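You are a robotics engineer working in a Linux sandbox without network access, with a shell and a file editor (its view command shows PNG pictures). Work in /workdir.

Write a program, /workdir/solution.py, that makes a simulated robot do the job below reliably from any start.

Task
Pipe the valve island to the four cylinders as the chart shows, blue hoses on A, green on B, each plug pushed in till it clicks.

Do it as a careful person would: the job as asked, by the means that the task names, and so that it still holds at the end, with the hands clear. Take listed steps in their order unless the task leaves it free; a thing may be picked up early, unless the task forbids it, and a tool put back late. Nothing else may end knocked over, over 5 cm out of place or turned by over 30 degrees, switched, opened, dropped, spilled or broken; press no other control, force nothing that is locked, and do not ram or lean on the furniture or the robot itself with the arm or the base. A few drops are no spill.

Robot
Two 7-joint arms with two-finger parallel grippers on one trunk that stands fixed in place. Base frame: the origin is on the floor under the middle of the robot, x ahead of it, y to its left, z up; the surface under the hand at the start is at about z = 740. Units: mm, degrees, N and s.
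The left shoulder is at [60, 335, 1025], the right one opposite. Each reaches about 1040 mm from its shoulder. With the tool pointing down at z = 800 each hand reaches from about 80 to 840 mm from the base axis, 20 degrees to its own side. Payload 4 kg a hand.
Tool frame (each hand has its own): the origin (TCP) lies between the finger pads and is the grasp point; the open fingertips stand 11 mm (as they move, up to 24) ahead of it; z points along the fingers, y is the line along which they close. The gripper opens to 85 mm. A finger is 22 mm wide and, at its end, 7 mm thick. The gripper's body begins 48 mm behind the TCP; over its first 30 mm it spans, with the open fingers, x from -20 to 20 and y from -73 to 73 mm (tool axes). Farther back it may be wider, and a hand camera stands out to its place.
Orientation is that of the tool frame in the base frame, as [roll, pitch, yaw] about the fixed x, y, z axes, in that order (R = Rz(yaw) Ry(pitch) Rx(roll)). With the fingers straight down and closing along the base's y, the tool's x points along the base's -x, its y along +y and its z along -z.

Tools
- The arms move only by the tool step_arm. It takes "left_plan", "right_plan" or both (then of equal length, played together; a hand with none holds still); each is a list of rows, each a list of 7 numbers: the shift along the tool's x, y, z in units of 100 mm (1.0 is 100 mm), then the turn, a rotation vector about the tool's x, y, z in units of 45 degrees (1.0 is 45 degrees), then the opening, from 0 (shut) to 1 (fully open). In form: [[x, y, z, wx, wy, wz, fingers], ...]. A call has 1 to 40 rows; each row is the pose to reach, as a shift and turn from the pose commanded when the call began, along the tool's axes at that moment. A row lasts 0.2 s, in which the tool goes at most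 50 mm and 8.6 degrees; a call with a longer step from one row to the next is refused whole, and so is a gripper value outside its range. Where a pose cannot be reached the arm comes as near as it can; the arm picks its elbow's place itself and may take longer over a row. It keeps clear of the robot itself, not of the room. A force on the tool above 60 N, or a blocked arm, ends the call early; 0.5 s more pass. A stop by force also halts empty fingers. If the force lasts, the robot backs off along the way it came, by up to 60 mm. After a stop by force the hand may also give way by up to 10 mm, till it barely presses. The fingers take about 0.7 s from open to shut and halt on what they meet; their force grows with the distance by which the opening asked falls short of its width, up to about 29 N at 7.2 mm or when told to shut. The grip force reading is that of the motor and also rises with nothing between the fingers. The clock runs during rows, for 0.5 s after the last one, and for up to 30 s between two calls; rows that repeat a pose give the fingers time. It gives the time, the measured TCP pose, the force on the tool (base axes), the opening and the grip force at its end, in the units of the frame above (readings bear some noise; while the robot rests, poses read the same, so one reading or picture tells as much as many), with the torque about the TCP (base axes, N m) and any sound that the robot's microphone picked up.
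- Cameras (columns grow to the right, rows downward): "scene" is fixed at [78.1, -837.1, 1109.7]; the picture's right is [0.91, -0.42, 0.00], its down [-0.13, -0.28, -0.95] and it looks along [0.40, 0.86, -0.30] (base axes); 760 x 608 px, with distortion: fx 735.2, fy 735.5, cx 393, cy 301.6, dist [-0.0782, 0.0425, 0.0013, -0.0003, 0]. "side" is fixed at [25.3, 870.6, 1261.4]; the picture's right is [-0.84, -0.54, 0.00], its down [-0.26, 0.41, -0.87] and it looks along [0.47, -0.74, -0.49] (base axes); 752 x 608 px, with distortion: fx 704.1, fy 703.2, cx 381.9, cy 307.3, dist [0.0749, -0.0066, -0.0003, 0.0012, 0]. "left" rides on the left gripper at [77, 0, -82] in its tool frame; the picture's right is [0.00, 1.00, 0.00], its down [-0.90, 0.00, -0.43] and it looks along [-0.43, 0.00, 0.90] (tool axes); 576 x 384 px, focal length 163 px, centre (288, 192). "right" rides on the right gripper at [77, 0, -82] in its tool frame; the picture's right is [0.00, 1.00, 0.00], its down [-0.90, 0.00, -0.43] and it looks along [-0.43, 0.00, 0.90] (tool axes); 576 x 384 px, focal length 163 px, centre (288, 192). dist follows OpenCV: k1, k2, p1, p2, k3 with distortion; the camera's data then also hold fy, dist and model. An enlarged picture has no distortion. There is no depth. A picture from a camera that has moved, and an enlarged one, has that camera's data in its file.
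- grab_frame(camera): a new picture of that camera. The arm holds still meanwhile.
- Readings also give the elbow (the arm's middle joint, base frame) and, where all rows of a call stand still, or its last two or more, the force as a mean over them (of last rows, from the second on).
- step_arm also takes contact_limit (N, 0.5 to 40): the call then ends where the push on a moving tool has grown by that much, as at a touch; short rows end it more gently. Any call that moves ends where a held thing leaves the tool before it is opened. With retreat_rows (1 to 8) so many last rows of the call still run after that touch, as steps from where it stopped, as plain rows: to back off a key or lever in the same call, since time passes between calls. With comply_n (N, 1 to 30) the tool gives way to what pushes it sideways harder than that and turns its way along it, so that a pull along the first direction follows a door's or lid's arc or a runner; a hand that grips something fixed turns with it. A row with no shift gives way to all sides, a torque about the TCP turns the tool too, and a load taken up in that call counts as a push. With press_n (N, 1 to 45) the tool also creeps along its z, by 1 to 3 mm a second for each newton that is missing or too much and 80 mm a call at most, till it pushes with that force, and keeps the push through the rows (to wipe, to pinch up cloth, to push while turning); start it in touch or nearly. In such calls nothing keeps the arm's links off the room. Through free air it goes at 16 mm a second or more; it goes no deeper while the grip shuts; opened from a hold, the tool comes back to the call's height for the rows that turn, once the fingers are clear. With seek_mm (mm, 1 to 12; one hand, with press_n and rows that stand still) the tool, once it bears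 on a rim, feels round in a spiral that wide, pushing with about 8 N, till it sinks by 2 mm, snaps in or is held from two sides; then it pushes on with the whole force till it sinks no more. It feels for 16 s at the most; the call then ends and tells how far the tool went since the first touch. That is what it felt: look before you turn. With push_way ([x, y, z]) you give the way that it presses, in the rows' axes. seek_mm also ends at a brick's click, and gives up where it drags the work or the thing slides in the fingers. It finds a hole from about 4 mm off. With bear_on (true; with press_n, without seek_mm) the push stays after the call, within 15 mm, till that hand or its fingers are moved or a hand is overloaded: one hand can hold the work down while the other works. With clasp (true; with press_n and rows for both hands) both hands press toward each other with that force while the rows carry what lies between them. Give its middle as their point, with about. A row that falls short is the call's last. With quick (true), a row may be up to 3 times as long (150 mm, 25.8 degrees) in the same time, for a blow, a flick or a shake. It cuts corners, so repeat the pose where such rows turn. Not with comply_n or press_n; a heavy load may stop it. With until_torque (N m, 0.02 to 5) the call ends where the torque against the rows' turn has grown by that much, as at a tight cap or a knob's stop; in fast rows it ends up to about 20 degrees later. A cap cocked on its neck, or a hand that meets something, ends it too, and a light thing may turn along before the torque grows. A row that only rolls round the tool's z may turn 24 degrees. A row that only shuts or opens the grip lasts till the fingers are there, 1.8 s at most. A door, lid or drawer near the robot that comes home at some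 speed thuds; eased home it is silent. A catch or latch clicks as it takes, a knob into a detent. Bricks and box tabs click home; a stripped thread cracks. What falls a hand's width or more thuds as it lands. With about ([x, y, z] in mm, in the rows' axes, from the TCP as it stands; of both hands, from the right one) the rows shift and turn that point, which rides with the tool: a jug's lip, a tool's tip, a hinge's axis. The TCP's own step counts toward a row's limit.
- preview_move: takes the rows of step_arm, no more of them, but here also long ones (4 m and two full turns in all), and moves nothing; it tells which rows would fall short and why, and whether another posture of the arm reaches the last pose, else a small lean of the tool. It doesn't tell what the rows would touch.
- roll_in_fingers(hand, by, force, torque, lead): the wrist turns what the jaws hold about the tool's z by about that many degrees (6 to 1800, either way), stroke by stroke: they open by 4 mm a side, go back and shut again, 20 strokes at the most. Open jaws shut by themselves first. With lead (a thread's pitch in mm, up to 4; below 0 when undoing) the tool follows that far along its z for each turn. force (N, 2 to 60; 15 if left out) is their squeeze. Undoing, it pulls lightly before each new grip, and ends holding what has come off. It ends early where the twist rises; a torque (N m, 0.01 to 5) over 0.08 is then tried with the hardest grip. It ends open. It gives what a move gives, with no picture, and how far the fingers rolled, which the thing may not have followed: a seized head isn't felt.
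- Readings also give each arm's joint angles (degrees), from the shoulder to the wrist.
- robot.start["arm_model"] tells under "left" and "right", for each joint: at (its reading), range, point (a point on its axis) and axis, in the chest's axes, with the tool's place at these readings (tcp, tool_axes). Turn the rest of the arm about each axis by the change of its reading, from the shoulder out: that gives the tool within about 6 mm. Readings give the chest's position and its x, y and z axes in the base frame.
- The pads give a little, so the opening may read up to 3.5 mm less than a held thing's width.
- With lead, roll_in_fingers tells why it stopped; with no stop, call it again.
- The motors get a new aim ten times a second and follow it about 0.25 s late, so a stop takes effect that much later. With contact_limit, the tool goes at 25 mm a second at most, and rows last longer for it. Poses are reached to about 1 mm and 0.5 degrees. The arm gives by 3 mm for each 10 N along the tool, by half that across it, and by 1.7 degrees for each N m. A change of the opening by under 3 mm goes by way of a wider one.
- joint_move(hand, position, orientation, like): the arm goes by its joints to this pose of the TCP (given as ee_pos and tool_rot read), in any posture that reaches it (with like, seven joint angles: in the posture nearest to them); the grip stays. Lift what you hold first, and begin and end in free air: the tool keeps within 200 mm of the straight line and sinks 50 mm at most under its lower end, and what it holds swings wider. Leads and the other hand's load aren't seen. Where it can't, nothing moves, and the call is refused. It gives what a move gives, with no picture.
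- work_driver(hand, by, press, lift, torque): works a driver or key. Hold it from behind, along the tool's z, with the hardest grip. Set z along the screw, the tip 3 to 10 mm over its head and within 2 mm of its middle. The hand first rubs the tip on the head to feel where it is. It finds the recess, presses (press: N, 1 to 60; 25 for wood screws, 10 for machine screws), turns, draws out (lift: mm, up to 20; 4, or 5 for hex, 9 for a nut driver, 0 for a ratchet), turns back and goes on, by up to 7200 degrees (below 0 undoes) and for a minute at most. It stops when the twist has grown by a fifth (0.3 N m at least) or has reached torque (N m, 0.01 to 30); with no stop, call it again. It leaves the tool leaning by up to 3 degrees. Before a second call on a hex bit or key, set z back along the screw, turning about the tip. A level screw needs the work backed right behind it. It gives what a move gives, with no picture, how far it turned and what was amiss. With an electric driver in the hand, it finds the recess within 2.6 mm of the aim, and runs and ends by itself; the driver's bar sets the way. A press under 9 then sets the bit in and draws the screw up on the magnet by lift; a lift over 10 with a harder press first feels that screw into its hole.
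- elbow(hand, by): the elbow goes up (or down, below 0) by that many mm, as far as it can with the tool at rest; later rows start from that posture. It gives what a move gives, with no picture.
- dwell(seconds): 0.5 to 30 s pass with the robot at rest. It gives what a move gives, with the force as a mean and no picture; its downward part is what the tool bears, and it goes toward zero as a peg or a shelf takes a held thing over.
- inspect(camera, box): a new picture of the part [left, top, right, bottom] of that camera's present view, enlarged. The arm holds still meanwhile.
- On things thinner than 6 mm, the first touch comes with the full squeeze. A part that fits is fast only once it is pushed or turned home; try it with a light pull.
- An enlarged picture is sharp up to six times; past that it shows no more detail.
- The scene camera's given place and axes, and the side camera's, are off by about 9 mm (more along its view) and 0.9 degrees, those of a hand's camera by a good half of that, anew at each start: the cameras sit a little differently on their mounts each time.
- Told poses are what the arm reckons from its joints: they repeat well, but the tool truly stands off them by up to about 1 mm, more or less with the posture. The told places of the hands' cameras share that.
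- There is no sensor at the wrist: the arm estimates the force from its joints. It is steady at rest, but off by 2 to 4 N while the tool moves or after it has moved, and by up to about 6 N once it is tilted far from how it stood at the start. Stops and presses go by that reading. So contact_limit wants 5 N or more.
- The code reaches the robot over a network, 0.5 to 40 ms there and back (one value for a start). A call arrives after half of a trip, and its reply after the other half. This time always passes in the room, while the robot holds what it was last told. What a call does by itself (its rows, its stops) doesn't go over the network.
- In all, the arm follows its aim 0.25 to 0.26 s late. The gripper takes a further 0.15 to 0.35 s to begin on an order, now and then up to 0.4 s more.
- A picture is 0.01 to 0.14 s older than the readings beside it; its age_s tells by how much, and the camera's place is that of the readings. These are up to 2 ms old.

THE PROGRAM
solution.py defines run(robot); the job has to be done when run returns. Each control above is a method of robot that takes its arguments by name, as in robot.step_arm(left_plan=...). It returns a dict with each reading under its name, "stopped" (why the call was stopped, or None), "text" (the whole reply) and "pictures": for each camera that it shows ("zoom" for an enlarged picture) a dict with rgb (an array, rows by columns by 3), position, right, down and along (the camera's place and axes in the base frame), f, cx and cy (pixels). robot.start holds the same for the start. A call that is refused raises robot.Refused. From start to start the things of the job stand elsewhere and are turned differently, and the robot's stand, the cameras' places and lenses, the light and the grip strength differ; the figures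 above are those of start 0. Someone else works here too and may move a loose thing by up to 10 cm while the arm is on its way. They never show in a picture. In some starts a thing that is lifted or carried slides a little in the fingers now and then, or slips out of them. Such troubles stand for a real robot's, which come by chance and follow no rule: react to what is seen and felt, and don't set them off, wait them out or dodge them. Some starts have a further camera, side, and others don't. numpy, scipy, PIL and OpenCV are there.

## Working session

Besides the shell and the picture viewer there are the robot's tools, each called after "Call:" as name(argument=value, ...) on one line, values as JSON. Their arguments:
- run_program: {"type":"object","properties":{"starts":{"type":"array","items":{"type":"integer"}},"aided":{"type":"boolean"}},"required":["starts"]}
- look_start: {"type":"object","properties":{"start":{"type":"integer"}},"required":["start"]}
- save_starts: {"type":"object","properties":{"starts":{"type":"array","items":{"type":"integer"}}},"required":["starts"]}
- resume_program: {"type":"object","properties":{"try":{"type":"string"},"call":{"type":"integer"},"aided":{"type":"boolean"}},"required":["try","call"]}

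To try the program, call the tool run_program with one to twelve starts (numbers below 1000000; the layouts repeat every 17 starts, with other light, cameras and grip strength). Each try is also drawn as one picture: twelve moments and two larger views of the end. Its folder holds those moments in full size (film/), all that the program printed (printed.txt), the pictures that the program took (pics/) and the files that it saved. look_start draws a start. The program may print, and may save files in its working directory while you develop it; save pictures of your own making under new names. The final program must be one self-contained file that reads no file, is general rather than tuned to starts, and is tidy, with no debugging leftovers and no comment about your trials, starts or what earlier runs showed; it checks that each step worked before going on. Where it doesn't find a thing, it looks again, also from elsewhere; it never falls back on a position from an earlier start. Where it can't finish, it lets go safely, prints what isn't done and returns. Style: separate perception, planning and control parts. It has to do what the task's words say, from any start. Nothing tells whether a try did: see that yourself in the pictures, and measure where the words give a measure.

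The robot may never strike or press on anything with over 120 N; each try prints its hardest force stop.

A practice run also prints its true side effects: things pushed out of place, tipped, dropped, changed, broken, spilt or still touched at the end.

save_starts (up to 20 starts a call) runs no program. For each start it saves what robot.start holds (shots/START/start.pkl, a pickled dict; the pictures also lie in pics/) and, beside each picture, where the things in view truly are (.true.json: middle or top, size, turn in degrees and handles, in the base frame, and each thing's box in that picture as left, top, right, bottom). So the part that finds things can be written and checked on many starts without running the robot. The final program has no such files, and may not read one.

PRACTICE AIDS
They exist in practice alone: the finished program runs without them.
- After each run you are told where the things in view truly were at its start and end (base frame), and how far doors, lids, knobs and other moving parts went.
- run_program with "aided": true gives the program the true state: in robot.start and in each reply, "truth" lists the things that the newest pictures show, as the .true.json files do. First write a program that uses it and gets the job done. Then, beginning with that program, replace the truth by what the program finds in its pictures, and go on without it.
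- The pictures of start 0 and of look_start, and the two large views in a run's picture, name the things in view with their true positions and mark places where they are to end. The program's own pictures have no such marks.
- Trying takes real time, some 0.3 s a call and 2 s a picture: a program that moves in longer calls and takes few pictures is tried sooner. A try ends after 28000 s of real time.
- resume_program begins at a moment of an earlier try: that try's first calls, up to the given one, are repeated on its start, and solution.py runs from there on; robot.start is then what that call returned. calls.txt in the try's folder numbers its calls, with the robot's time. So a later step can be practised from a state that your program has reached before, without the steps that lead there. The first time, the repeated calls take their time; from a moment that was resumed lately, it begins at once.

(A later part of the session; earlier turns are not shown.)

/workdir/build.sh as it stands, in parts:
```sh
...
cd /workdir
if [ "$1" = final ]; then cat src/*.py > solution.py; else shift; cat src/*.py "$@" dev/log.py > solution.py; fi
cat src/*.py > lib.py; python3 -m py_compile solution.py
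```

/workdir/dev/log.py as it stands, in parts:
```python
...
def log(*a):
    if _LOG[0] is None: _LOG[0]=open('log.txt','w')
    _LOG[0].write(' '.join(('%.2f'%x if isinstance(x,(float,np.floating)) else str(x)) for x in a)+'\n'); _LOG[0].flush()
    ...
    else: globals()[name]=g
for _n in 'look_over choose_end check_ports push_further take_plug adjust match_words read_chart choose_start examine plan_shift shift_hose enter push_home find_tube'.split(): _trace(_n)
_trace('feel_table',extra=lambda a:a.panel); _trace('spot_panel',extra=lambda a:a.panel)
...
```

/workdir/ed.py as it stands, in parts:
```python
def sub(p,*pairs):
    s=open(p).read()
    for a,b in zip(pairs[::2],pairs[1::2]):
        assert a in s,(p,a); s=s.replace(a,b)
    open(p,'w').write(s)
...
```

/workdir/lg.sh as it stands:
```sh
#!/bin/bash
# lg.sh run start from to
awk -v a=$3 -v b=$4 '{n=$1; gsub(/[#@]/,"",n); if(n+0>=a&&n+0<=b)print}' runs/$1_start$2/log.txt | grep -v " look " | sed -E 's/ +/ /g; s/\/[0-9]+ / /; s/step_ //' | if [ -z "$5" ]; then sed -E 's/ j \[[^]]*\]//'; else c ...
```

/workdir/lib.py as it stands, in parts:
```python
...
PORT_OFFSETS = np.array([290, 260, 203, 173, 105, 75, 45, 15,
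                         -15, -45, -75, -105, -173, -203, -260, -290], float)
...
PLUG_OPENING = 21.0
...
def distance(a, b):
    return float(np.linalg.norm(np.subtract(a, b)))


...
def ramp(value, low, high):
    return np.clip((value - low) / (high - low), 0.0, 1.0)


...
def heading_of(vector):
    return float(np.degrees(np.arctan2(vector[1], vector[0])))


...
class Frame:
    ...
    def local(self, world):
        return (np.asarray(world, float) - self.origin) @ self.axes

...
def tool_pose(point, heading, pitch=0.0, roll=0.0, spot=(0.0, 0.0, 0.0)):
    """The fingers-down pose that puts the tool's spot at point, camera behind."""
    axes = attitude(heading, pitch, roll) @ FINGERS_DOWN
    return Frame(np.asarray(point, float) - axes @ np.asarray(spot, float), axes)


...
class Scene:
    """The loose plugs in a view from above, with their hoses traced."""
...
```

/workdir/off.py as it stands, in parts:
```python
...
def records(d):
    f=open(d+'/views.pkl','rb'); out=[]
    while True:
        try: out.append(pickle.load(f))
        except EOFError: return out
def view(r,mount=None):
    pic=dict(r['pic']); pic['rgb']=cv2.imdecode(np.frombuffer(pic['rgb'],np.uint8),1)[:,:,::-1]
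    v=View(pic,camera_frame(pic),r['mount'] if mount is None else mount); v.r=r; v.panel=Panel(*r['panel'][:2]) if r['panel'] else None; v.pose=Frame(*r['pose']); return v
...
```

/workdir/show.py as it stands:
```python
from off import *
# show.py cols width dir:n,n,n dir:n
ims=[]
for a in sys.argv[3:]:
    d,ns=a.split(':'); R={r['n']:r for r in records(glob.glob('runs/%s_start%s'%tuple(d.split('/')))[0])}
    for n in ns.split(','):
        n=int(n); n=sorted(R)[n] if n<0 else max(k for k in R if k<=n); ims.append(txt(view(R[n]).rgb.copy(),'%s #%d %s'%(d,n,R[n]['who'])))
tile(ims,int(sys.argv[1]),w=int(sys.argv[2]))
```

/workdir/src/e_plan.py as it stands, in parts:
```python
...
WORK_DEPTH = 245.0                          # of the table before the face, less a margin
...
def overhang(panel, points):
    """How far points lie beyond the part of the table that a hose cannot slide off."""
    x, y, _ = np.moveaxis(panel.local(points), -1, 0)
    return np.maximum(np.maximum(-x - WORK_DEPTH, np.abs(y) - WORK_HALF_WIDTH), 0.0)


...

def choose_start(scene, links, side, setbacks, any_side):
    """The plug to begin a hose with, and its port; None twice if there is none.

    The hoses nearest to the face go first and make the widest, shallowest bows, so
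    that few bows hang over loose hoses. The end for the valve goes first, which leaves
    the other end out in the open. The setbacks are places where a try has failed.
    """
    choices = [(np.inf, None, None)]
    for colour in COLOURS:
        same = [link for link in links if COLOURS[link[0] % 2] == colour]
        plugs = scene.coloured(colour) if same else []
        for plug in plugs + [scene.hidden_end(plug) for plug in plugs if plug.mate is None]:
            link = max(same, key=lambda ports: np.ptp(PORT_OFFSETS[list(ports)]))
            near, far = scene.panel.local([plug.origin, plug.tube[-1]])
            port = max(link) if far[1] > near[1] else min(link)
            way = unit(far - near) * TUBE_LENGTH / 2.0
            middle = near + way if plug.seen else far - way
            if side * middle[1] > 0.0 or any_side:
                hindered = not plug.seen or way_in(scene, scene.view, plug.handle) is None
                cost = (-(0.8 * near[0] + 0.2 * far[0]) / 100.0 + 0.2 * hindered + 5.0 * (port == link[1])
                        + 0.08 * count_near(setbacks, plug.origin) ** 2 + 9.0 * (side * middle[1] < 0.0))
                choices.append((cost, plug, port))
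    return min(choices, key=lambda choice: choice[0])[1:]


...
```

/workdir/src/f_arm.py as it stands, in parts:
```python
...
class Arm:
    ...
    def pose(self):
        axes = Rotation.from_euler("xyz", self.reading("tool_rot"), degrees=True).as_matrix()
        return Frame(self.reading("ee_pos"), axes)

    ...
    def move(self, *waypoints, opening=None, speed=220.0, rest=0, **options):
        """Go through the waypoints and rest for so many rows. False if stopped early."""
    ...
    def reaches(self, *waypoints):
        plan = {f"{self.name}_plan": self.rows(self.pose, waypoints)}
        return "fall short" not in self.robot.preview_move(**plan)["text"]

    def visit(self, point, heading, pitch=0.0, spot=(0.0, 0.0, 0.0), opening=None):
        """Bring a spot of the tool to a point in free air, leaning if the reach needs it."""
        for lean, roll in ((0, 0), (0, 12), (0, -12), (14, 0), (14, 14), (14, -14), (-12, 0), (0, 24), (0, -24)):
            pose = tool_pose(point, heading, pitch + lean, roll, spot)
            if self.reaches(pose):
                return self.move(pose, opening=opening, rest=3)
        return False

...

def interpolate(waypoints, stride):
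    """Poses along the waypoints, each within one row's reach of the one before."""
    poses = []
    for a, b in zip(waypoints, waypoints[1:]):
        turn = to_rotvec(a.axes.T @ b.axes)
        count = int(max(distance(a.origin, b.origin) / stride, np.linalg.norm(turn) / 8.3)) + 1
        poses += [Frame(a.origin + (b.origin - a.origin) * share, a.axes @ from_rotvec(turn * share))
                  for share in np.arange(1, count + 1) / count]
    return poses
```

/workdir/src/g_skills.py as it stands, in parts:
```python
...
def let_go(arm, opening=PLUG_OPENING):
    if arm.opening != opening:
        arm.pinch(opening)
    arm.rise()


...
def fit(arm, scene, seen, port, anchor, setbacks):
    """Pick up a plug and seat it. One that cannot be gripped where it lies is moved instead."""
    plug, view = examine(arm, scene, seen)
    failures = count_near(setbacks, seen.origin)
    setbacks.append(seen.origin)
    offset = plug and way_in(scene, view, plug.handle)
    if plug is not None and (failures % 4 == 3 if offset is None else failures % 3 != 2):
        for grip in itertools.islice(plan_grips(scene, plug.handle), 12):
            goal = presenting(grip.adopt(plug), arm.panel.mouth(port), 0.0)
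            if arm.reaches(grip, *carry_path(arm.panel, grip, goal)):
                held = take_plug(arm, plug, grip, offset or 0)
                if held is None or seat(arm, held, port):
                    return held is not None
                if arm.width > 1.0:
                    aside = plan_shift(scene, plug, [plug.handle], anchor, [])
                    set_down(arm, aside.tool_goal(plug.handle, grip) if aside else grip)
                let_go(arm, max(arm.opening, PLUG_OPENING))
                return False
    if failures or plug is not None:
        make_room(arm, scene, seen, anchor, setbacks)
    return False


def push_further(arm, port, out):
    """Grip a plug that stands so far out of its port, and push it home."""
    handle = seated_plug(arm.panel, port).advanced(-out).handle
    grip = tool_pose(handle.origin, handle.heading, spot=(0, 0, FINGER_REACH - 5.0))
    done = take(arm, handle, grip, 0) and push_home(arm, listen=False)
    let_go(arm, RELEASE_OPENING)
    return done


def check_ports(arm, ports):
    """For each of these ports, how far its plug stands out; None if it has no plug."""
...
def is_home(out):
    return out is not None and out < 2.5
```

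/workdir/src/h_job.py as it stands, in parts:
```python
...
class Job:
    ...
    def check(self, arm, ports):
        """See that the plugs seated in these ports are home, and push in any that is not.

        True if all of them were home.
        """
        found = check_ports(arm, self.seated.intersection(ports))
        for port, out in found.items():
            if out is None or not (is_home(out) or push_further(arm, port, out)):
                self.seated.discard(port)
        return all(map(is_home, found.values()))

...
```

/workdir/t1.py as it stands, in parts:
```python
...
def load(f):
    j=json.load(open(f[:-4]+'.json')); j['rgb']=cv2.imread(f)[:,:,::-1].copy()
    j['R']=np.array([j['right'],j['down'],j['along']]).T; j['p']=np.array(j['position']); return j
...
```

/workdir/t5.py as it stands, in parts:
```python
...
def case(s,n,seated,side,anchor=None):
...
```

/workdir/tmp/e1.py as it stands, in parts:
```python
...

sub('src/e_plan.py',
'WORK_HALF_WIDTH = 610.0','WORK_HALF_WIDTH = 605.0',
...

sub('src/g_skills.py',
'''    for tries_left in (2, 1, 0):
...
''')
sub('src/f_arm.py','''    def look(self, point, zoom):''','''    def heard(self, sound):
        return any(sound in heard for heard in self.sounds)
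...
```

View /workdir/tmp/a.png

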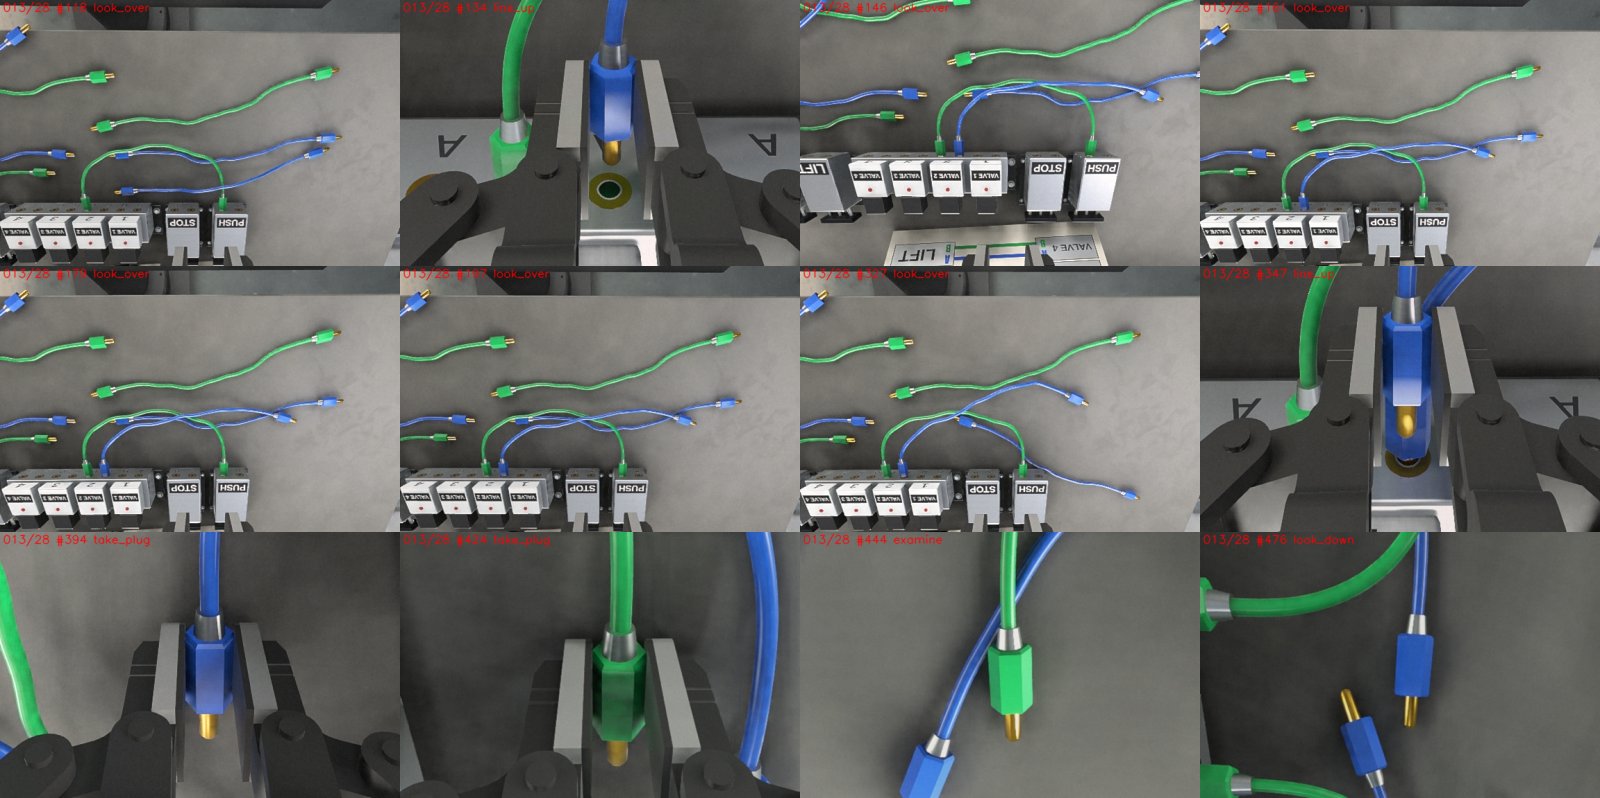

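```bash
cd /workdir && python3 show.py 4 400 013/28:415,525,551 013/29:118 013/31:172,198,442,509; ./lg.sh 013 29 125 127 j| cut -c1-170; ./lg.sh 013 28 520 539 | grep -v preview | sed -n '2,3p;11,30p' | cut -c1-110
```

```text
 #125 preview hort: row 1 (row 1: joint 6, 7 at its end (1 is at the shoulder); short by 73.0 mm and 29.0 degrees; another
 #126 preview hort: row 1 (row 1: joint 6, 7 at its end (1 is at the shoulder); short by 83.0 mm and 33.0 degrees; another
 #127 preview hort: row 1 (row 1: joint 7 at its end (1 is at the shoulder); short by 64.0 mm and 25.0 degrees; another po
@520 push_home True 
 #521 r t892 [ 470.9 -220.2 804.7] [-180 -1 -179] F [ 0.7 -1. 2.8] g 19.60 
@531 examine (g<-213.3 57.9 6.5 h94.5 p-0.0>,#528) 
 #533 r t908 [272.4 95.8 817.4] [180 0 -85] F [-1.4 -2. 1.1] g 21.60 
 #534 r t910 [272. 95.3 782.5] [-180 0 -86] F [-0.7 -2.1 1.2] g 21.60 
 #535 r t911 [272. 95.5 766.1] [180 0 -86] F [-0.7 -0.3 2.4] g 21.60 
 #536 r t912 [272.1 95.5 766.1] [180 0 -86] F [-1. -0.8 2. ] g 15.10 
@536 take True (15.10,[-0.2 0.2 -0.4],in 0,roll 0 pitch -0)
@537 take_plug g<-2.9 -0.0 18.5 h180.0 p0.0> 
 #538 r t916 [272.1 95.4 832.1] [180 0 -86] F [ 1.3 -2.4 0.5] g 15.10 
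 #539 r t919 [440.4 -64.8 805.8] [-180 0 180] F [-0.9 -1.3 1.5] g 15.10 thud, thud 
```

View /workdir/tmp/a.png

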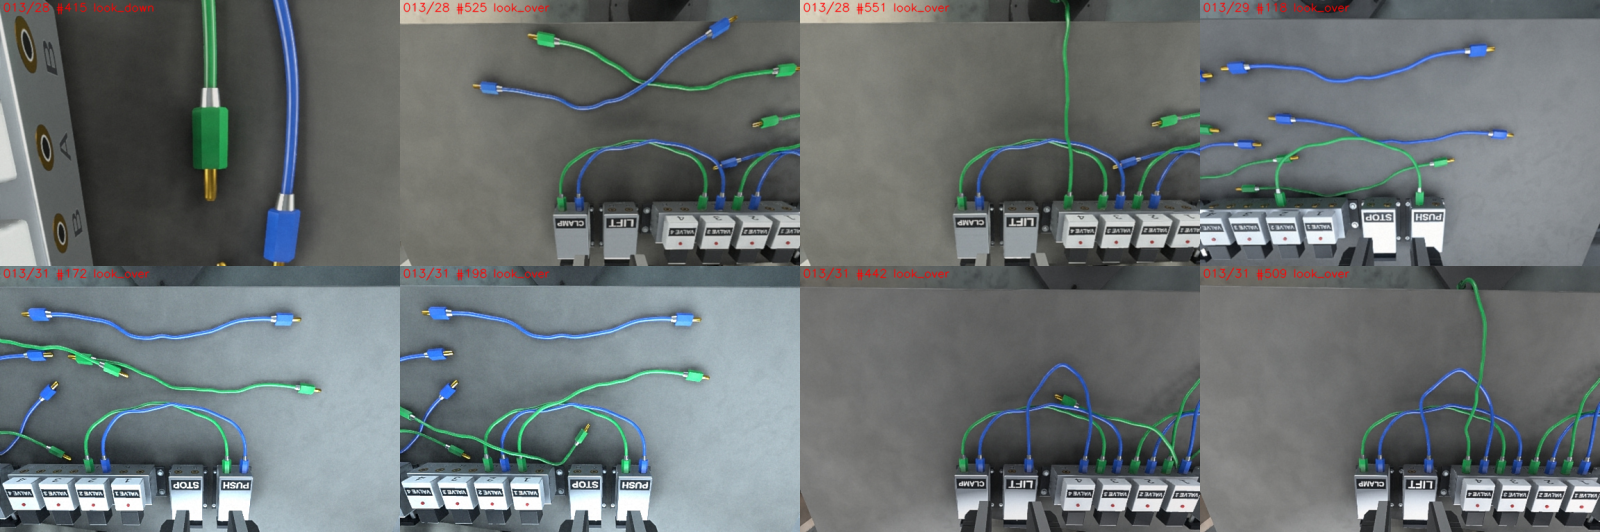

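```bash
cd /workdir
cat > t9.py <<'E'
from off import *
import re
from multiprocessing import Pool
L=[(4,2),(5,3),(6,0),(7,1),(8,14),(9,15),(10,12),(11,13)]
def one(d):
    T=open(d+'/log.txt').read().splitlines(); R={r['n']:r for r in records(d) if r['who']=='look_over'}; seated=set(); out=[]; st=None; pend=None
    for l in T:
        m=re.match(r'@(\d+) choose_start \(.<(\S+) (\S+) .*,(\d+)\)',l)
        if m: st=(int(m[1]),float(m[2]),float(m[3]),int(m[4]),set(seated))
        m=re.match(r'@\d+ seat True (\d+)',l)
        if m:
            seated.add(int(m[1])); pend=st if st and st[3]==int(m[1]) else None
        m=re.match(r'@(\d+) choose_end \(.(\??)<(\S+) (\S+) ',l)
        if m and pend:
            v=view(R[pend[0]]); sc=Scene(v,v.panel,pend[4],L); p=min(sc.plugs,key=lambda p:distance(v.panel.local(p.origin)[:2],pend[1:3]))
            if p.mate:
                f=v.panel.local(p.mate.origin); y=PORT_OFFSETS[pend[3]]; e=float(m[3]),float(m[4])
                A=lambda q:np.degrees(np.arctan2(abs(q[1]-y),-q[0]))
                v2=view(R[int(m[1])]); s2=Scene(v2,v2.panel,seated,L)
                olds=[v.panel.local(q.origin) for q in sc.plugs if q not in (p,p.mate)]; news=[v.panel.local(q.origin) for q in s2.plugs]
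                push=max([0]+[(o-min(news,key=lambda n:distance(n,o)))[0] for o in olds if news and o[1]*y>0])
                out.append((A(f),abs(y),np.hypot(f[0],f[1]-y),f[0],0 if m[2] else A(e),push))
            pend=None
    return out
if __name__=='__main__':
    D=np.array(sum(Pool(4).map(one,glob.glob('runs/01[13]_*')),[])); np.save('tmp/chords.npy',D)
    for lo,hi in ((0,40),(40,48),(48,54),(54,60),(60,66),(66,75),(75,120)):
        S=D[(D[:,0]>=lo)&(D[:,0]<hi)]; print(lo,hi,'after',np.sort(S[:,4]).round().astype(int)[:14],'push',np.sort(S[:,5])[::-1][:5].round())
    print(D[D[:,4]<45].round())
E
python3 t9.py
```

```text
0 40 after [ 0  0  0 41 48] push [0. 0. 0. 0. 0.]
40 48 after [45 45 46 46 46 50] push [5. 0. 0. 0. 0.]
48 54 after [ 0 43 45 47 49 49 52 52] push [0. 0. 0. 0. 0.]
54 60 after [49 49 50 50 51 51 52 53 53 54 55 55 59 59] push [101.   2.   1.   1.   1.]
60 66 after [ 0 51 51 52 53 53 54 54 56 57 57 59 60 61] push [1. 1. 0. 0. 0.]
66 75 after [59 60 61 61 61 61 61 62 64 64 64 65 67 68] push [20. 12. 10.  2.  1.]
75 120 after [64 67 68 68 70 71 72 73 73 74 74 75 76 76] push [61. 48. 31. 19. 18.]
[[  49.   75.  395. -258.   43.    0.]
 [  51.  105.  388. -242.    0.    0.]
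 [  38.  105.  319. -252.    0.    0.]
 [  36.   75.  281. -228.    0.    0.]
 [  62.   15.  532. -252.    0.    0.]
 [  35.  105.  282. -232.   41.    0.]
 [  38.  105.  321. -254.    0.    0.]
 [  46.   75.  357. -246.   45.    0.]
 [  45.   75.  341. -239.   45.    0.]]
```

```bash
cd /workdir && cat > tmp/e3.py <<'E'
import sys; sys.path.insert(0,'.')
from ed import *
sub('src/e_plan.py','''def choose_start(scene''','''def sweeps_off(scene, plug):
    """From 0 to 1: may this hose, springing straight from its port, sweep another off the table?"""
    line = scene.panel.local(plug.tube)
    xs, ys, _ = line[np.argsort(line[:, 1])].T
    others = [scene.panel.local(other.tube).T for other in scene.plugs if other not in (plug, plug.mate)]
    in_the_way = any((x < np.interp(y, ys, xs, -np.inf, -np.inf)).any() for x, y, _ in others)
    return in_the_way * ramp(-line[-1, 0], WORK_DEPTH - 55.0, WORK_DEPTH - 5.0)


def choose_start(scene''',
'''                cost = (-(0.8 * near[0] + 0.2 * far[0]) / 100.0 + 0.2 * hindered + 5.0 * (port == link[1])
''','''                slipping = plug.seen and overhang(scene.panel, plug.tube).max() > 50.0
                cost = (-(0.8 * near[0] + 0.2 * far[0]) / 100.0 + 0.2 * hindered + 5.0 * (port == link[1])
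                        + 2.0 * sweeps_off(scene, plug) - 7.0 * slipping
''',
'''    the other end out in the open. The setbacks are places where a try has failed.
''','''    the other end out in the open. A hose that hangs over the table's edge goes before
    all others. The setbacks are places where a try has failed.
''')
sub('src/f_arm.py','''            pose = tool_pose(point, heading, pitch + lean, roll, spot)
            if self.reaches(pose):
                return self.move(pose, opening=opening, rest=3)
''','''            path = route(self.pose, tool_pose(point, heading, pitch + lean, roll, spot))
            if self.reaches(*path):
                return self.move(*path, opening=opening, rest=3)
''','''def interpolate(waypoints''','''def route(start, end):
    """Waypoints between two fingers-down poses that do not turn the wrist round the back."""
    headings = [heading_of(-pose.axes[:, 0]) for pose in (start, end)]
    if 150.0 < np.ptp(headings) < 320.0:
        return [tool_pose((start.origin + end.origin) / 2.0, np.mean(headings)), end]
    return [end]


def interpolate(waypoints''')
sub('src/g_skills.py','''                let_go(arm, max(arm.opening, PLUG_OPENING))
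                return False
''','''                let_go(arm, max(arm.opening, PLUG_OPENING))
                # The plug may have left the fingers and stayed in the port.
                return secure(arm, port, check_ports(arm, [port]).get(port))
''',
'''def push_further(arm, port, out):
    """Grip a plug that stands so far out of its port, and push it home."""
''','''def secure(arm, port, out):
    """Whether a plug seen so far out of its port is home, after another push if it needs one."""
    if out is None or is_home(out):
        return is_home(out)
''')
sub('src/h_job.py','if out is None or not (is_home(out) or push_further(arm, port, out)):','if not secure(arm, port, out):')
sub('dev/log.py',' push_further ',' ')
E
python3 tmp/e3.py; ./build.sh dev; python3 - <<'E'
from t5 import *
S=pickle.load(open('shots/0/start.pkl','rb')); M=S['arm_model']['left']; print([j['range'] for j in (M['joints'] if 'joints' in M else [])])
case('013/28',525,{7,1,6,8,9,14,15},-1)
E
python3 show.py 4 400 013/22:312,338,390,442,466,520 013/21:305,326; ./lg.sh 013 22 310 550 | grep "^@" | grep "plan_shift\|choose_start\|take F" | cut -c1-110
```

```text
[]
013/28 525 [-263.8  -53.2    6.5] True 10 0 1.5 (array([-262.4,  -55.9]), array([-233. ,  -59.9]))
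@311 choose_start (b<-21.9 -52.5 6.5 h81.8 p0.0>,8) 
@317 plan_shift Shift(b<-22.4 -55.4 6.5 h81.8 p0.0> r8 -> <-97.4 -55.3 9.0 h81.8 p0.0>) 
@323 plan_shift Shift(b<-22.6 -338.1 3.0 h76.8 p0.0> r3 -> <-195.4 -468.4 4.5 h54.3 p0.0>) 
@338 choose_start (g<-52.4 -5.9 6.5 h83.0 p0.0>,9) 
@393 choose_start (b<-95.4 -207.9 6.5 h97.2 p0.0>,8) 
@399 plan_shift Shift(b<-108.7 -287.2 3.0 h89.2 p0.0> r3 -> <10.1 -425.0 4.5 h66.7 p0.0>) 
@414 choose_start (b<50.0 -354.3 6.5 h48.5 p0.0>,8) 
@451 plan_shift Shift(b<-257.3 -60.8 3.0 h10.1 p0.0> r3 -> <-89.9 -187.6 4.5 h17.6 p0.0>) 
@472 plan_shift Shift(b<-135.7 -148.5 3.0 h72.1 p0.0> r3 -> <-138.1 -118.2 4.5 h79.6 p0.0>) 
@476 plan_shift Shift(b<-188.3 -261.9 3.0 h75.1 p0.0> r3 -> <-160.6 -250.5 4.5 h75.1 p0.0>) 
@517 choose_start (g<-160.3 -47.2 6.5 h92.5 p0.0>,11) 
@523 plan_shift Shift(g<-150.0 -128.6 3.0 h-71.4 p-0.0> r3 -> <-126.9 -307.2 4.5 h-71.4 p-0.0>) 
@533 take False (14.80,[ 0. -0.1 -134.9],in 0,roll 0 pitch -0)
@533 plan_shift Shift(g<-130.8 -292.5 3.0 h75.6 p0.0> r3 -> <-107.8 -471.0 4.5 h75.6 p0.0>) 
@548 choose_start (g<-129.7 -224.8 6.5 h89.7 p0.0>,11) 
```

View /workdir/tmp/a.png

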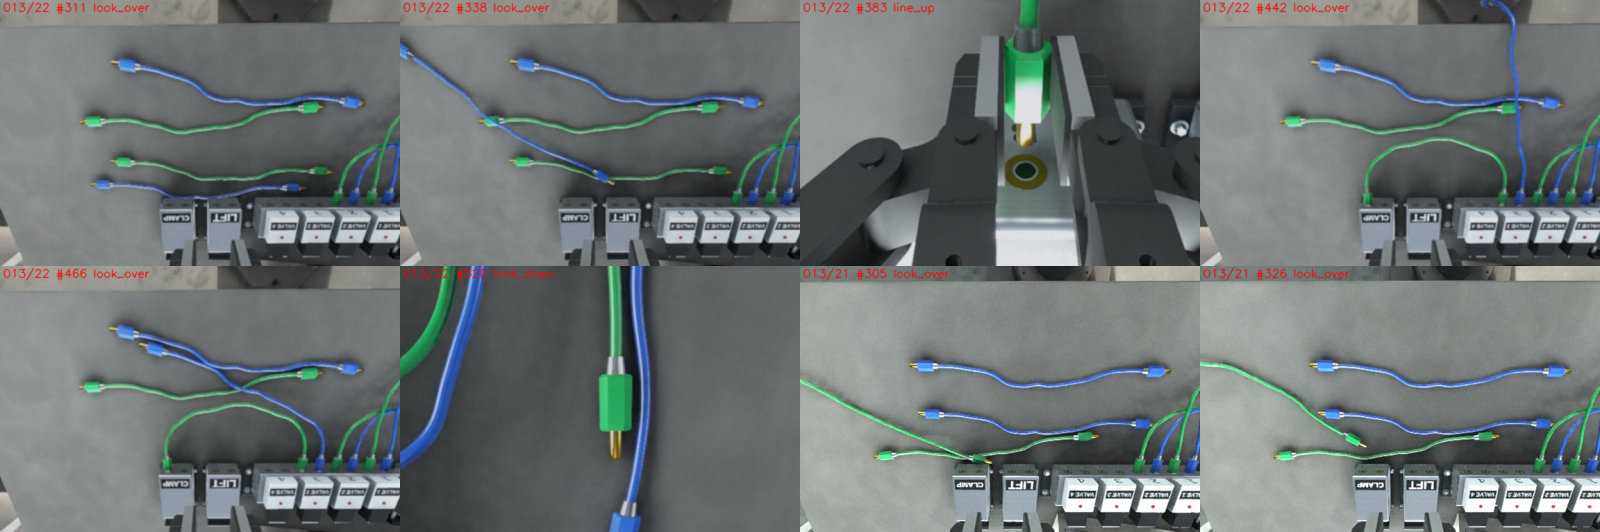

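```bash
cd /workdir; wc -l src/*.py; cat build.sh; cat src/a_head.py src/h_job.py
```

```text
  158 src/a_head.py
  164 src/b_view.py
   63 src/c_chart.py
  327 src/d_hose.py
  293 src/e_plan.py
  158 src/f_arm.py
  321 src/g_skills.py
  137 src/h_job.py
 1621 total
#!/bin/bash
# build.sh final | dev [extra files]
cd /workdir
if [ "$1" = final ]; then cat src/*.py > solution.py; else shift; cat src/*.py "$@" dev/log.py > solution.py; fi
cat src/*.py > lib.py; python3 -m py_compile solution.py
"""Pipe a valve island to four cylinders, as the chart behind them shows.

The program finds the row of ports and calibrates each hand camera on it, reads
the chart against the cylinders' labels, and then fits one hose after another:
look, grip a plug, line it up with its port, push it home, tug it, let go.

Units are mm, degrees and N. Parts: geometry, perception, planning, control, job.
"""
import contextlib
import itertools
from dataclasses import dataclass, replace

import cv2
import numpy as np
from scipy import ndimage
from scipy.optimize import least_squares
from scipy.spatial import cKDTree
from scipy.spatial.transform import Rotation

# =============================================================================
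# Geometry: the sizes of the parts, frames and poses
# =============================================================================

TABLE_Z = 740.0
UP = np.array([0.0, 0.0, 1.0])
SIDES = {"left": 1, "right": -1}
COLOURS = ("blue", "green")                 # of the hoses on ports A and B
OTHER_COLOUR = dict(zip(COLOURS, COLOURS[::-1]))

# Ports are numbered from left to right: two cylinders, four valves, two cylinders,
# each with A before B. The offsets are measured from the island's middle.
PORT_OFFSETS = np.array([290, 260, 203, 173, 105, 75, 45, 15,
                         -15, -45, -75, -105, -173, -203, -260, -290], float)
VALVE_PORTS = (4, 6, 8, 10)                 # port A of valves 1 to 4
CYLINDER_PORTS = (0, 2, 12, 14)             # port A of each cylinder
PORT_HEIGHT = 46.0
RING_RADII = (3.9, 7.3)
CYLINDER_HEIGHT = 60.0

# A plug is a hexagonal body with a brass stem ahead and a ferrule behind.
# Its frame sits in the middle of the body, with x toward the stem.
BODY_HALF = 12.0
BODY_RADIUS = 7.5
BODY_FLAT = 6.5
STEM_RADIUS = 2.95
TIP = 26.0
TAIL = 19.0
TUBE_RADIUS = 3.0
TUBE_LENGTH = 337.0

FINGER_REACH = 23.8                         # from the TCP to the nearly shut fingertips
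FINGER_THICKNESS = 7.0
FINGER_HALF_WIDTH = 11.0
FULL_OPENING = 85.0
PLUG_OPENING = 21.0
RELEASE_OPENING = 19.5
TUBE_OPENING = 15.0
GRIP_SETBACK = 3.0                          # of the fingers from a plug's middle
FINGERS_DOWN = np.diag([-1.0, 1.0, -1.0])


def unit(vector):
    return vector / np.linalg.norm(vector, axis=-1, keepdims=True)


def distance(a, b):
    return float(np.linalg.norm(np.subtract(a, b)))


def wrap(angle):
    return (angle + 180.0) % 360.0 - 180.0


def ramp(value, low, high):
    return np.clip((value - low) / (high - low), 0.0, 1.0)


def grid(xs, ys, zs):
    """All points with these coordinates; axes of length one are dropped."""
    return np.squeeze(np.stack(np.meshgrid(xs, ys, zs, indexing="ij"), axis=-1)).astype(float)


def level(heading):
    """The level unit vector with this heading."""
    angle = np.radians(heading)
    return np.stack([np.cos(angle), np.sin(angle), np.zeros_like(angle)], axis=-1)


def heading_of(vector):
    return float(np.degrees(np.arctan2(vector[1], vector[0])))


def attitude(heading, pitch=0.0, roll=0.0):
    """Axes whose x has this heading and rises by pitch, rolled about that x."""
    return Rotation.from_euler("ZYX", [heading, -pitch, roll], degrees=True).as_matrix()


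def from_rotvec(vector):
    return Rotation.from_rotvec(vector, degrees=True).as_matrix()


def to_rotvec(matrix):
    return Rotation.from_matrix(matrix).as_rotvec(degrees=True)


@dataclass(eq=False)
class Frame:
    """A place and three axes (the matrix's columns) in the base frame."""
    origin: np.ndarray
    axes: np.ndarray

    def world(self, local):
        return self.origin + np.asarray(local, float) @ self.axes.T

    def local(self, world):
        return (np.asarray(world, float) - self.origin) @ self.axes

    def carry(self, local):
        """A frame given in this one, in the base frame."""
        return replace(local, origin=self.world(local.origin), axes=self.axes @ local.axes)

    def adopt(self, world):
        """A frame given in the base frame, in this one."""
        return replace(world, origin=self.local(world.origin), axes=self.axes.T @ world.axes)

    def shifted(self, shift):
        return replace(self, origin=self.origin + shift)

    def advanced(self, x=0.0, z=0.0):
        return replace(self, origin=self.world([x, 0.0, z]))

    @property
    def pitch(self):
        return float(np.degrees(np.arcsin(self.axes[2, 0])))

    @property
    def heading(self):
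        return heading_of(self.axes[:, 0])


def tool_pose(point, heading, pitch=0.0, roll=0.0, spot=(0.0, 0.0, 0.0)):
    """The fingers-down pose that puts the tool's spot at point, camera behind."""
    axes = attitude(heading, pitch, roll) @ FINGERS_DOWN
    return Frame(np.asarray(point, float) - axes @ np.asarray(spot, float), axes)


class Panel(Frame):
    """The row of ports. Its frame lies on the table under the middle of the
    island's face, with x into the face and y to the left."""

    @property
    def mouths(self):
        return self.world(grid(0.0, PORT_OFFSETS, PORT_HEIGHT))

    def mouth(self, port):
        return Frame(self.mouths[port], self.axes)




# =============================================================================
# The job
# =============================================================================

ROUNDS_PER_PLUG = 24
TURNS = 7                                   # that the arms take, one after the other


class Job:
    def __init__(self, robot):
        self.robot = robot
        self.arms = [Arm(robot, name) for name in SIDES]
        self.links = []                     # (valve port, cylinder port) for each hose
        self.seated = set()

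    def get_ready(self):
        """Find the panel, calibrate both cameras on it and read which ports belong together."""
        for arm in self.arms:
            arm.park(afresh=True)
        for attempt in range(3):
            labels = {}
            for arm, other in zip(self.arms[::-1], self.arms):
                other.park()
                if not arm.calibrated:
                    arm.panel = other.panel if other.calibrated else None
                    if arm.panel is None and not spot_panel(arm):
                        continue
                    feel_table(arm)
                    if not calibrate(arm):
                        continue
                labels.update(read_labels(arm, attempt))
            words = read_chart(self.arms[0], attempt) if len(labels) == len(CYLINDER_PORTS) else None
            order = words and match_words(words, [labels[port] for port in CYLINDER_PORTS])
            if order:
                self.links = [(valve + b, CYLINDER_PORTS[cylinder] + b)
                              for valve, cylinder in zip(VALVE_PORTS, order) for b in (0, 1)]
                return True
        return False

    def links_of(self, arm):
        return [link for link in self.links if PORT_OFFSETS[link[1]] * arm.side > 0]

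    def open_links(self, arm):
        return [link for link in self.links_of(arm) if not self.seated.issuperset(link)]

    def pipe_side(self, arm):
        """Fit the hoses of the cylinders on this arm's side, as far as that goes."""
        before = None
        while self.open_links(arm):
            before = self.fit_next(arm, before)
            if before is None:
                break

    def fit_next(self, arm, before):
        """Seat one more plug, looking afresh before each try.

        Takes and gives the scene that the last plug was picked from; gives None if it fails.
        """
        setbacks, looks, hint = [], 0, None
        for _ in range(ROUNDS_PER_PLUG):
            if arm.heard("pop"):
                self.check(arm, self.seated)
            arm.sounds.clear()
            x, y = LOOKOUTS[looks % len(LOOKOUTS)]
            view = look_over(arm, *(hint if hint and looks % 2 else (x, arm.side * y)))
            scene, links = Scene(view, arm.panel, self.seated, self.links), self.open_links(arm)
            anchor, port = next((ports for link in links for ports in (link, link[::-1])
                                 if ports[0] in self.seated), (None, None))
            if anchor is None:
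                plug, port = choose_start(scene, links, arm.side, setbacks, looks >= len(LOOKOUTS))
                sure = plug is not None and plug.seen
            else:
                plug, sure = choose_end(scene, anchor, before, looks >= 2)
            looks += 1
            if sure:
                if fit(arm, scene, plug, port, anchor, setbacks):
                    self.seated.add(port)
                    return scene
                looks = 0
            elif plug is not None:
                hint = lookout_for(scene, plug)
                if looks > (1 if anchor is None else 3) and make_room(arm, scene, plug, anchor, setbacks):
                    looks = 0
        return None

    def check(self, arm, ports):
        """See that the plugs seated in these ports are home, and push in any that is not.

        True if all of them were home.
        """
        found = check_ports(arm, self.seated.intersection(ports))
        for port, out in found.items():
            if not secure(arm, port, out):
                self.seated.discard(port)
        return all(map(is_home, found.values()))

    def do(self):
        """The arms take turns till each has seen its side whole since the last hose was touched."""
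        if not self.get_ready():
            return
        whole = set()
        for arm, other in itertools.islice(itertools.cycle([self.arms, self.arms[::-1]]), TURNS):
            other.park()
            if self.open_links(arm):
                whole.clear()
                self.pipe_side(arm)
            if self.check(arm, itertools.chain(*self.links_of(arm))) and not self.open_links(arm):
                whole.add(arm)
            if len(whole) == len(self.arms):
                return

    def finish(self):
        """Let go, get the hands clear and say what is left undone."""
        for arm in self.arms:
            with contextlib.suppress(self.robot.Refused):
                let_go(arm, max(arm.opening, PLUG_OPENING))
                arm.park()
        if not self.links:
            print("Not done: no hose is fitted, as", "the chart could not be read."
                  if all(arm.calibrated for arm in self.arms) else "the row of ports could not be measured.")
        for link in self.links:
            if not self.seated.issuperset(link):
                valve, b = divmod(link[0] - VALVE_PORTS[0], 2)
                ends = [end for end, port in zip(("valve", "cylinder"), link) if port not in self.seated]
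                print(f"Not done: the {COLOURS[b]} hose of valve {valve + 1} is not in the {' or the '.join(ends)}.")


def run(robot):
    job = Job(robot)
    try:
        job.do()
    except robot.Refused as refusal:
        print(f"Stopped, as the robot refused a move: {refusal}")
    finally:
        job.finish()
```

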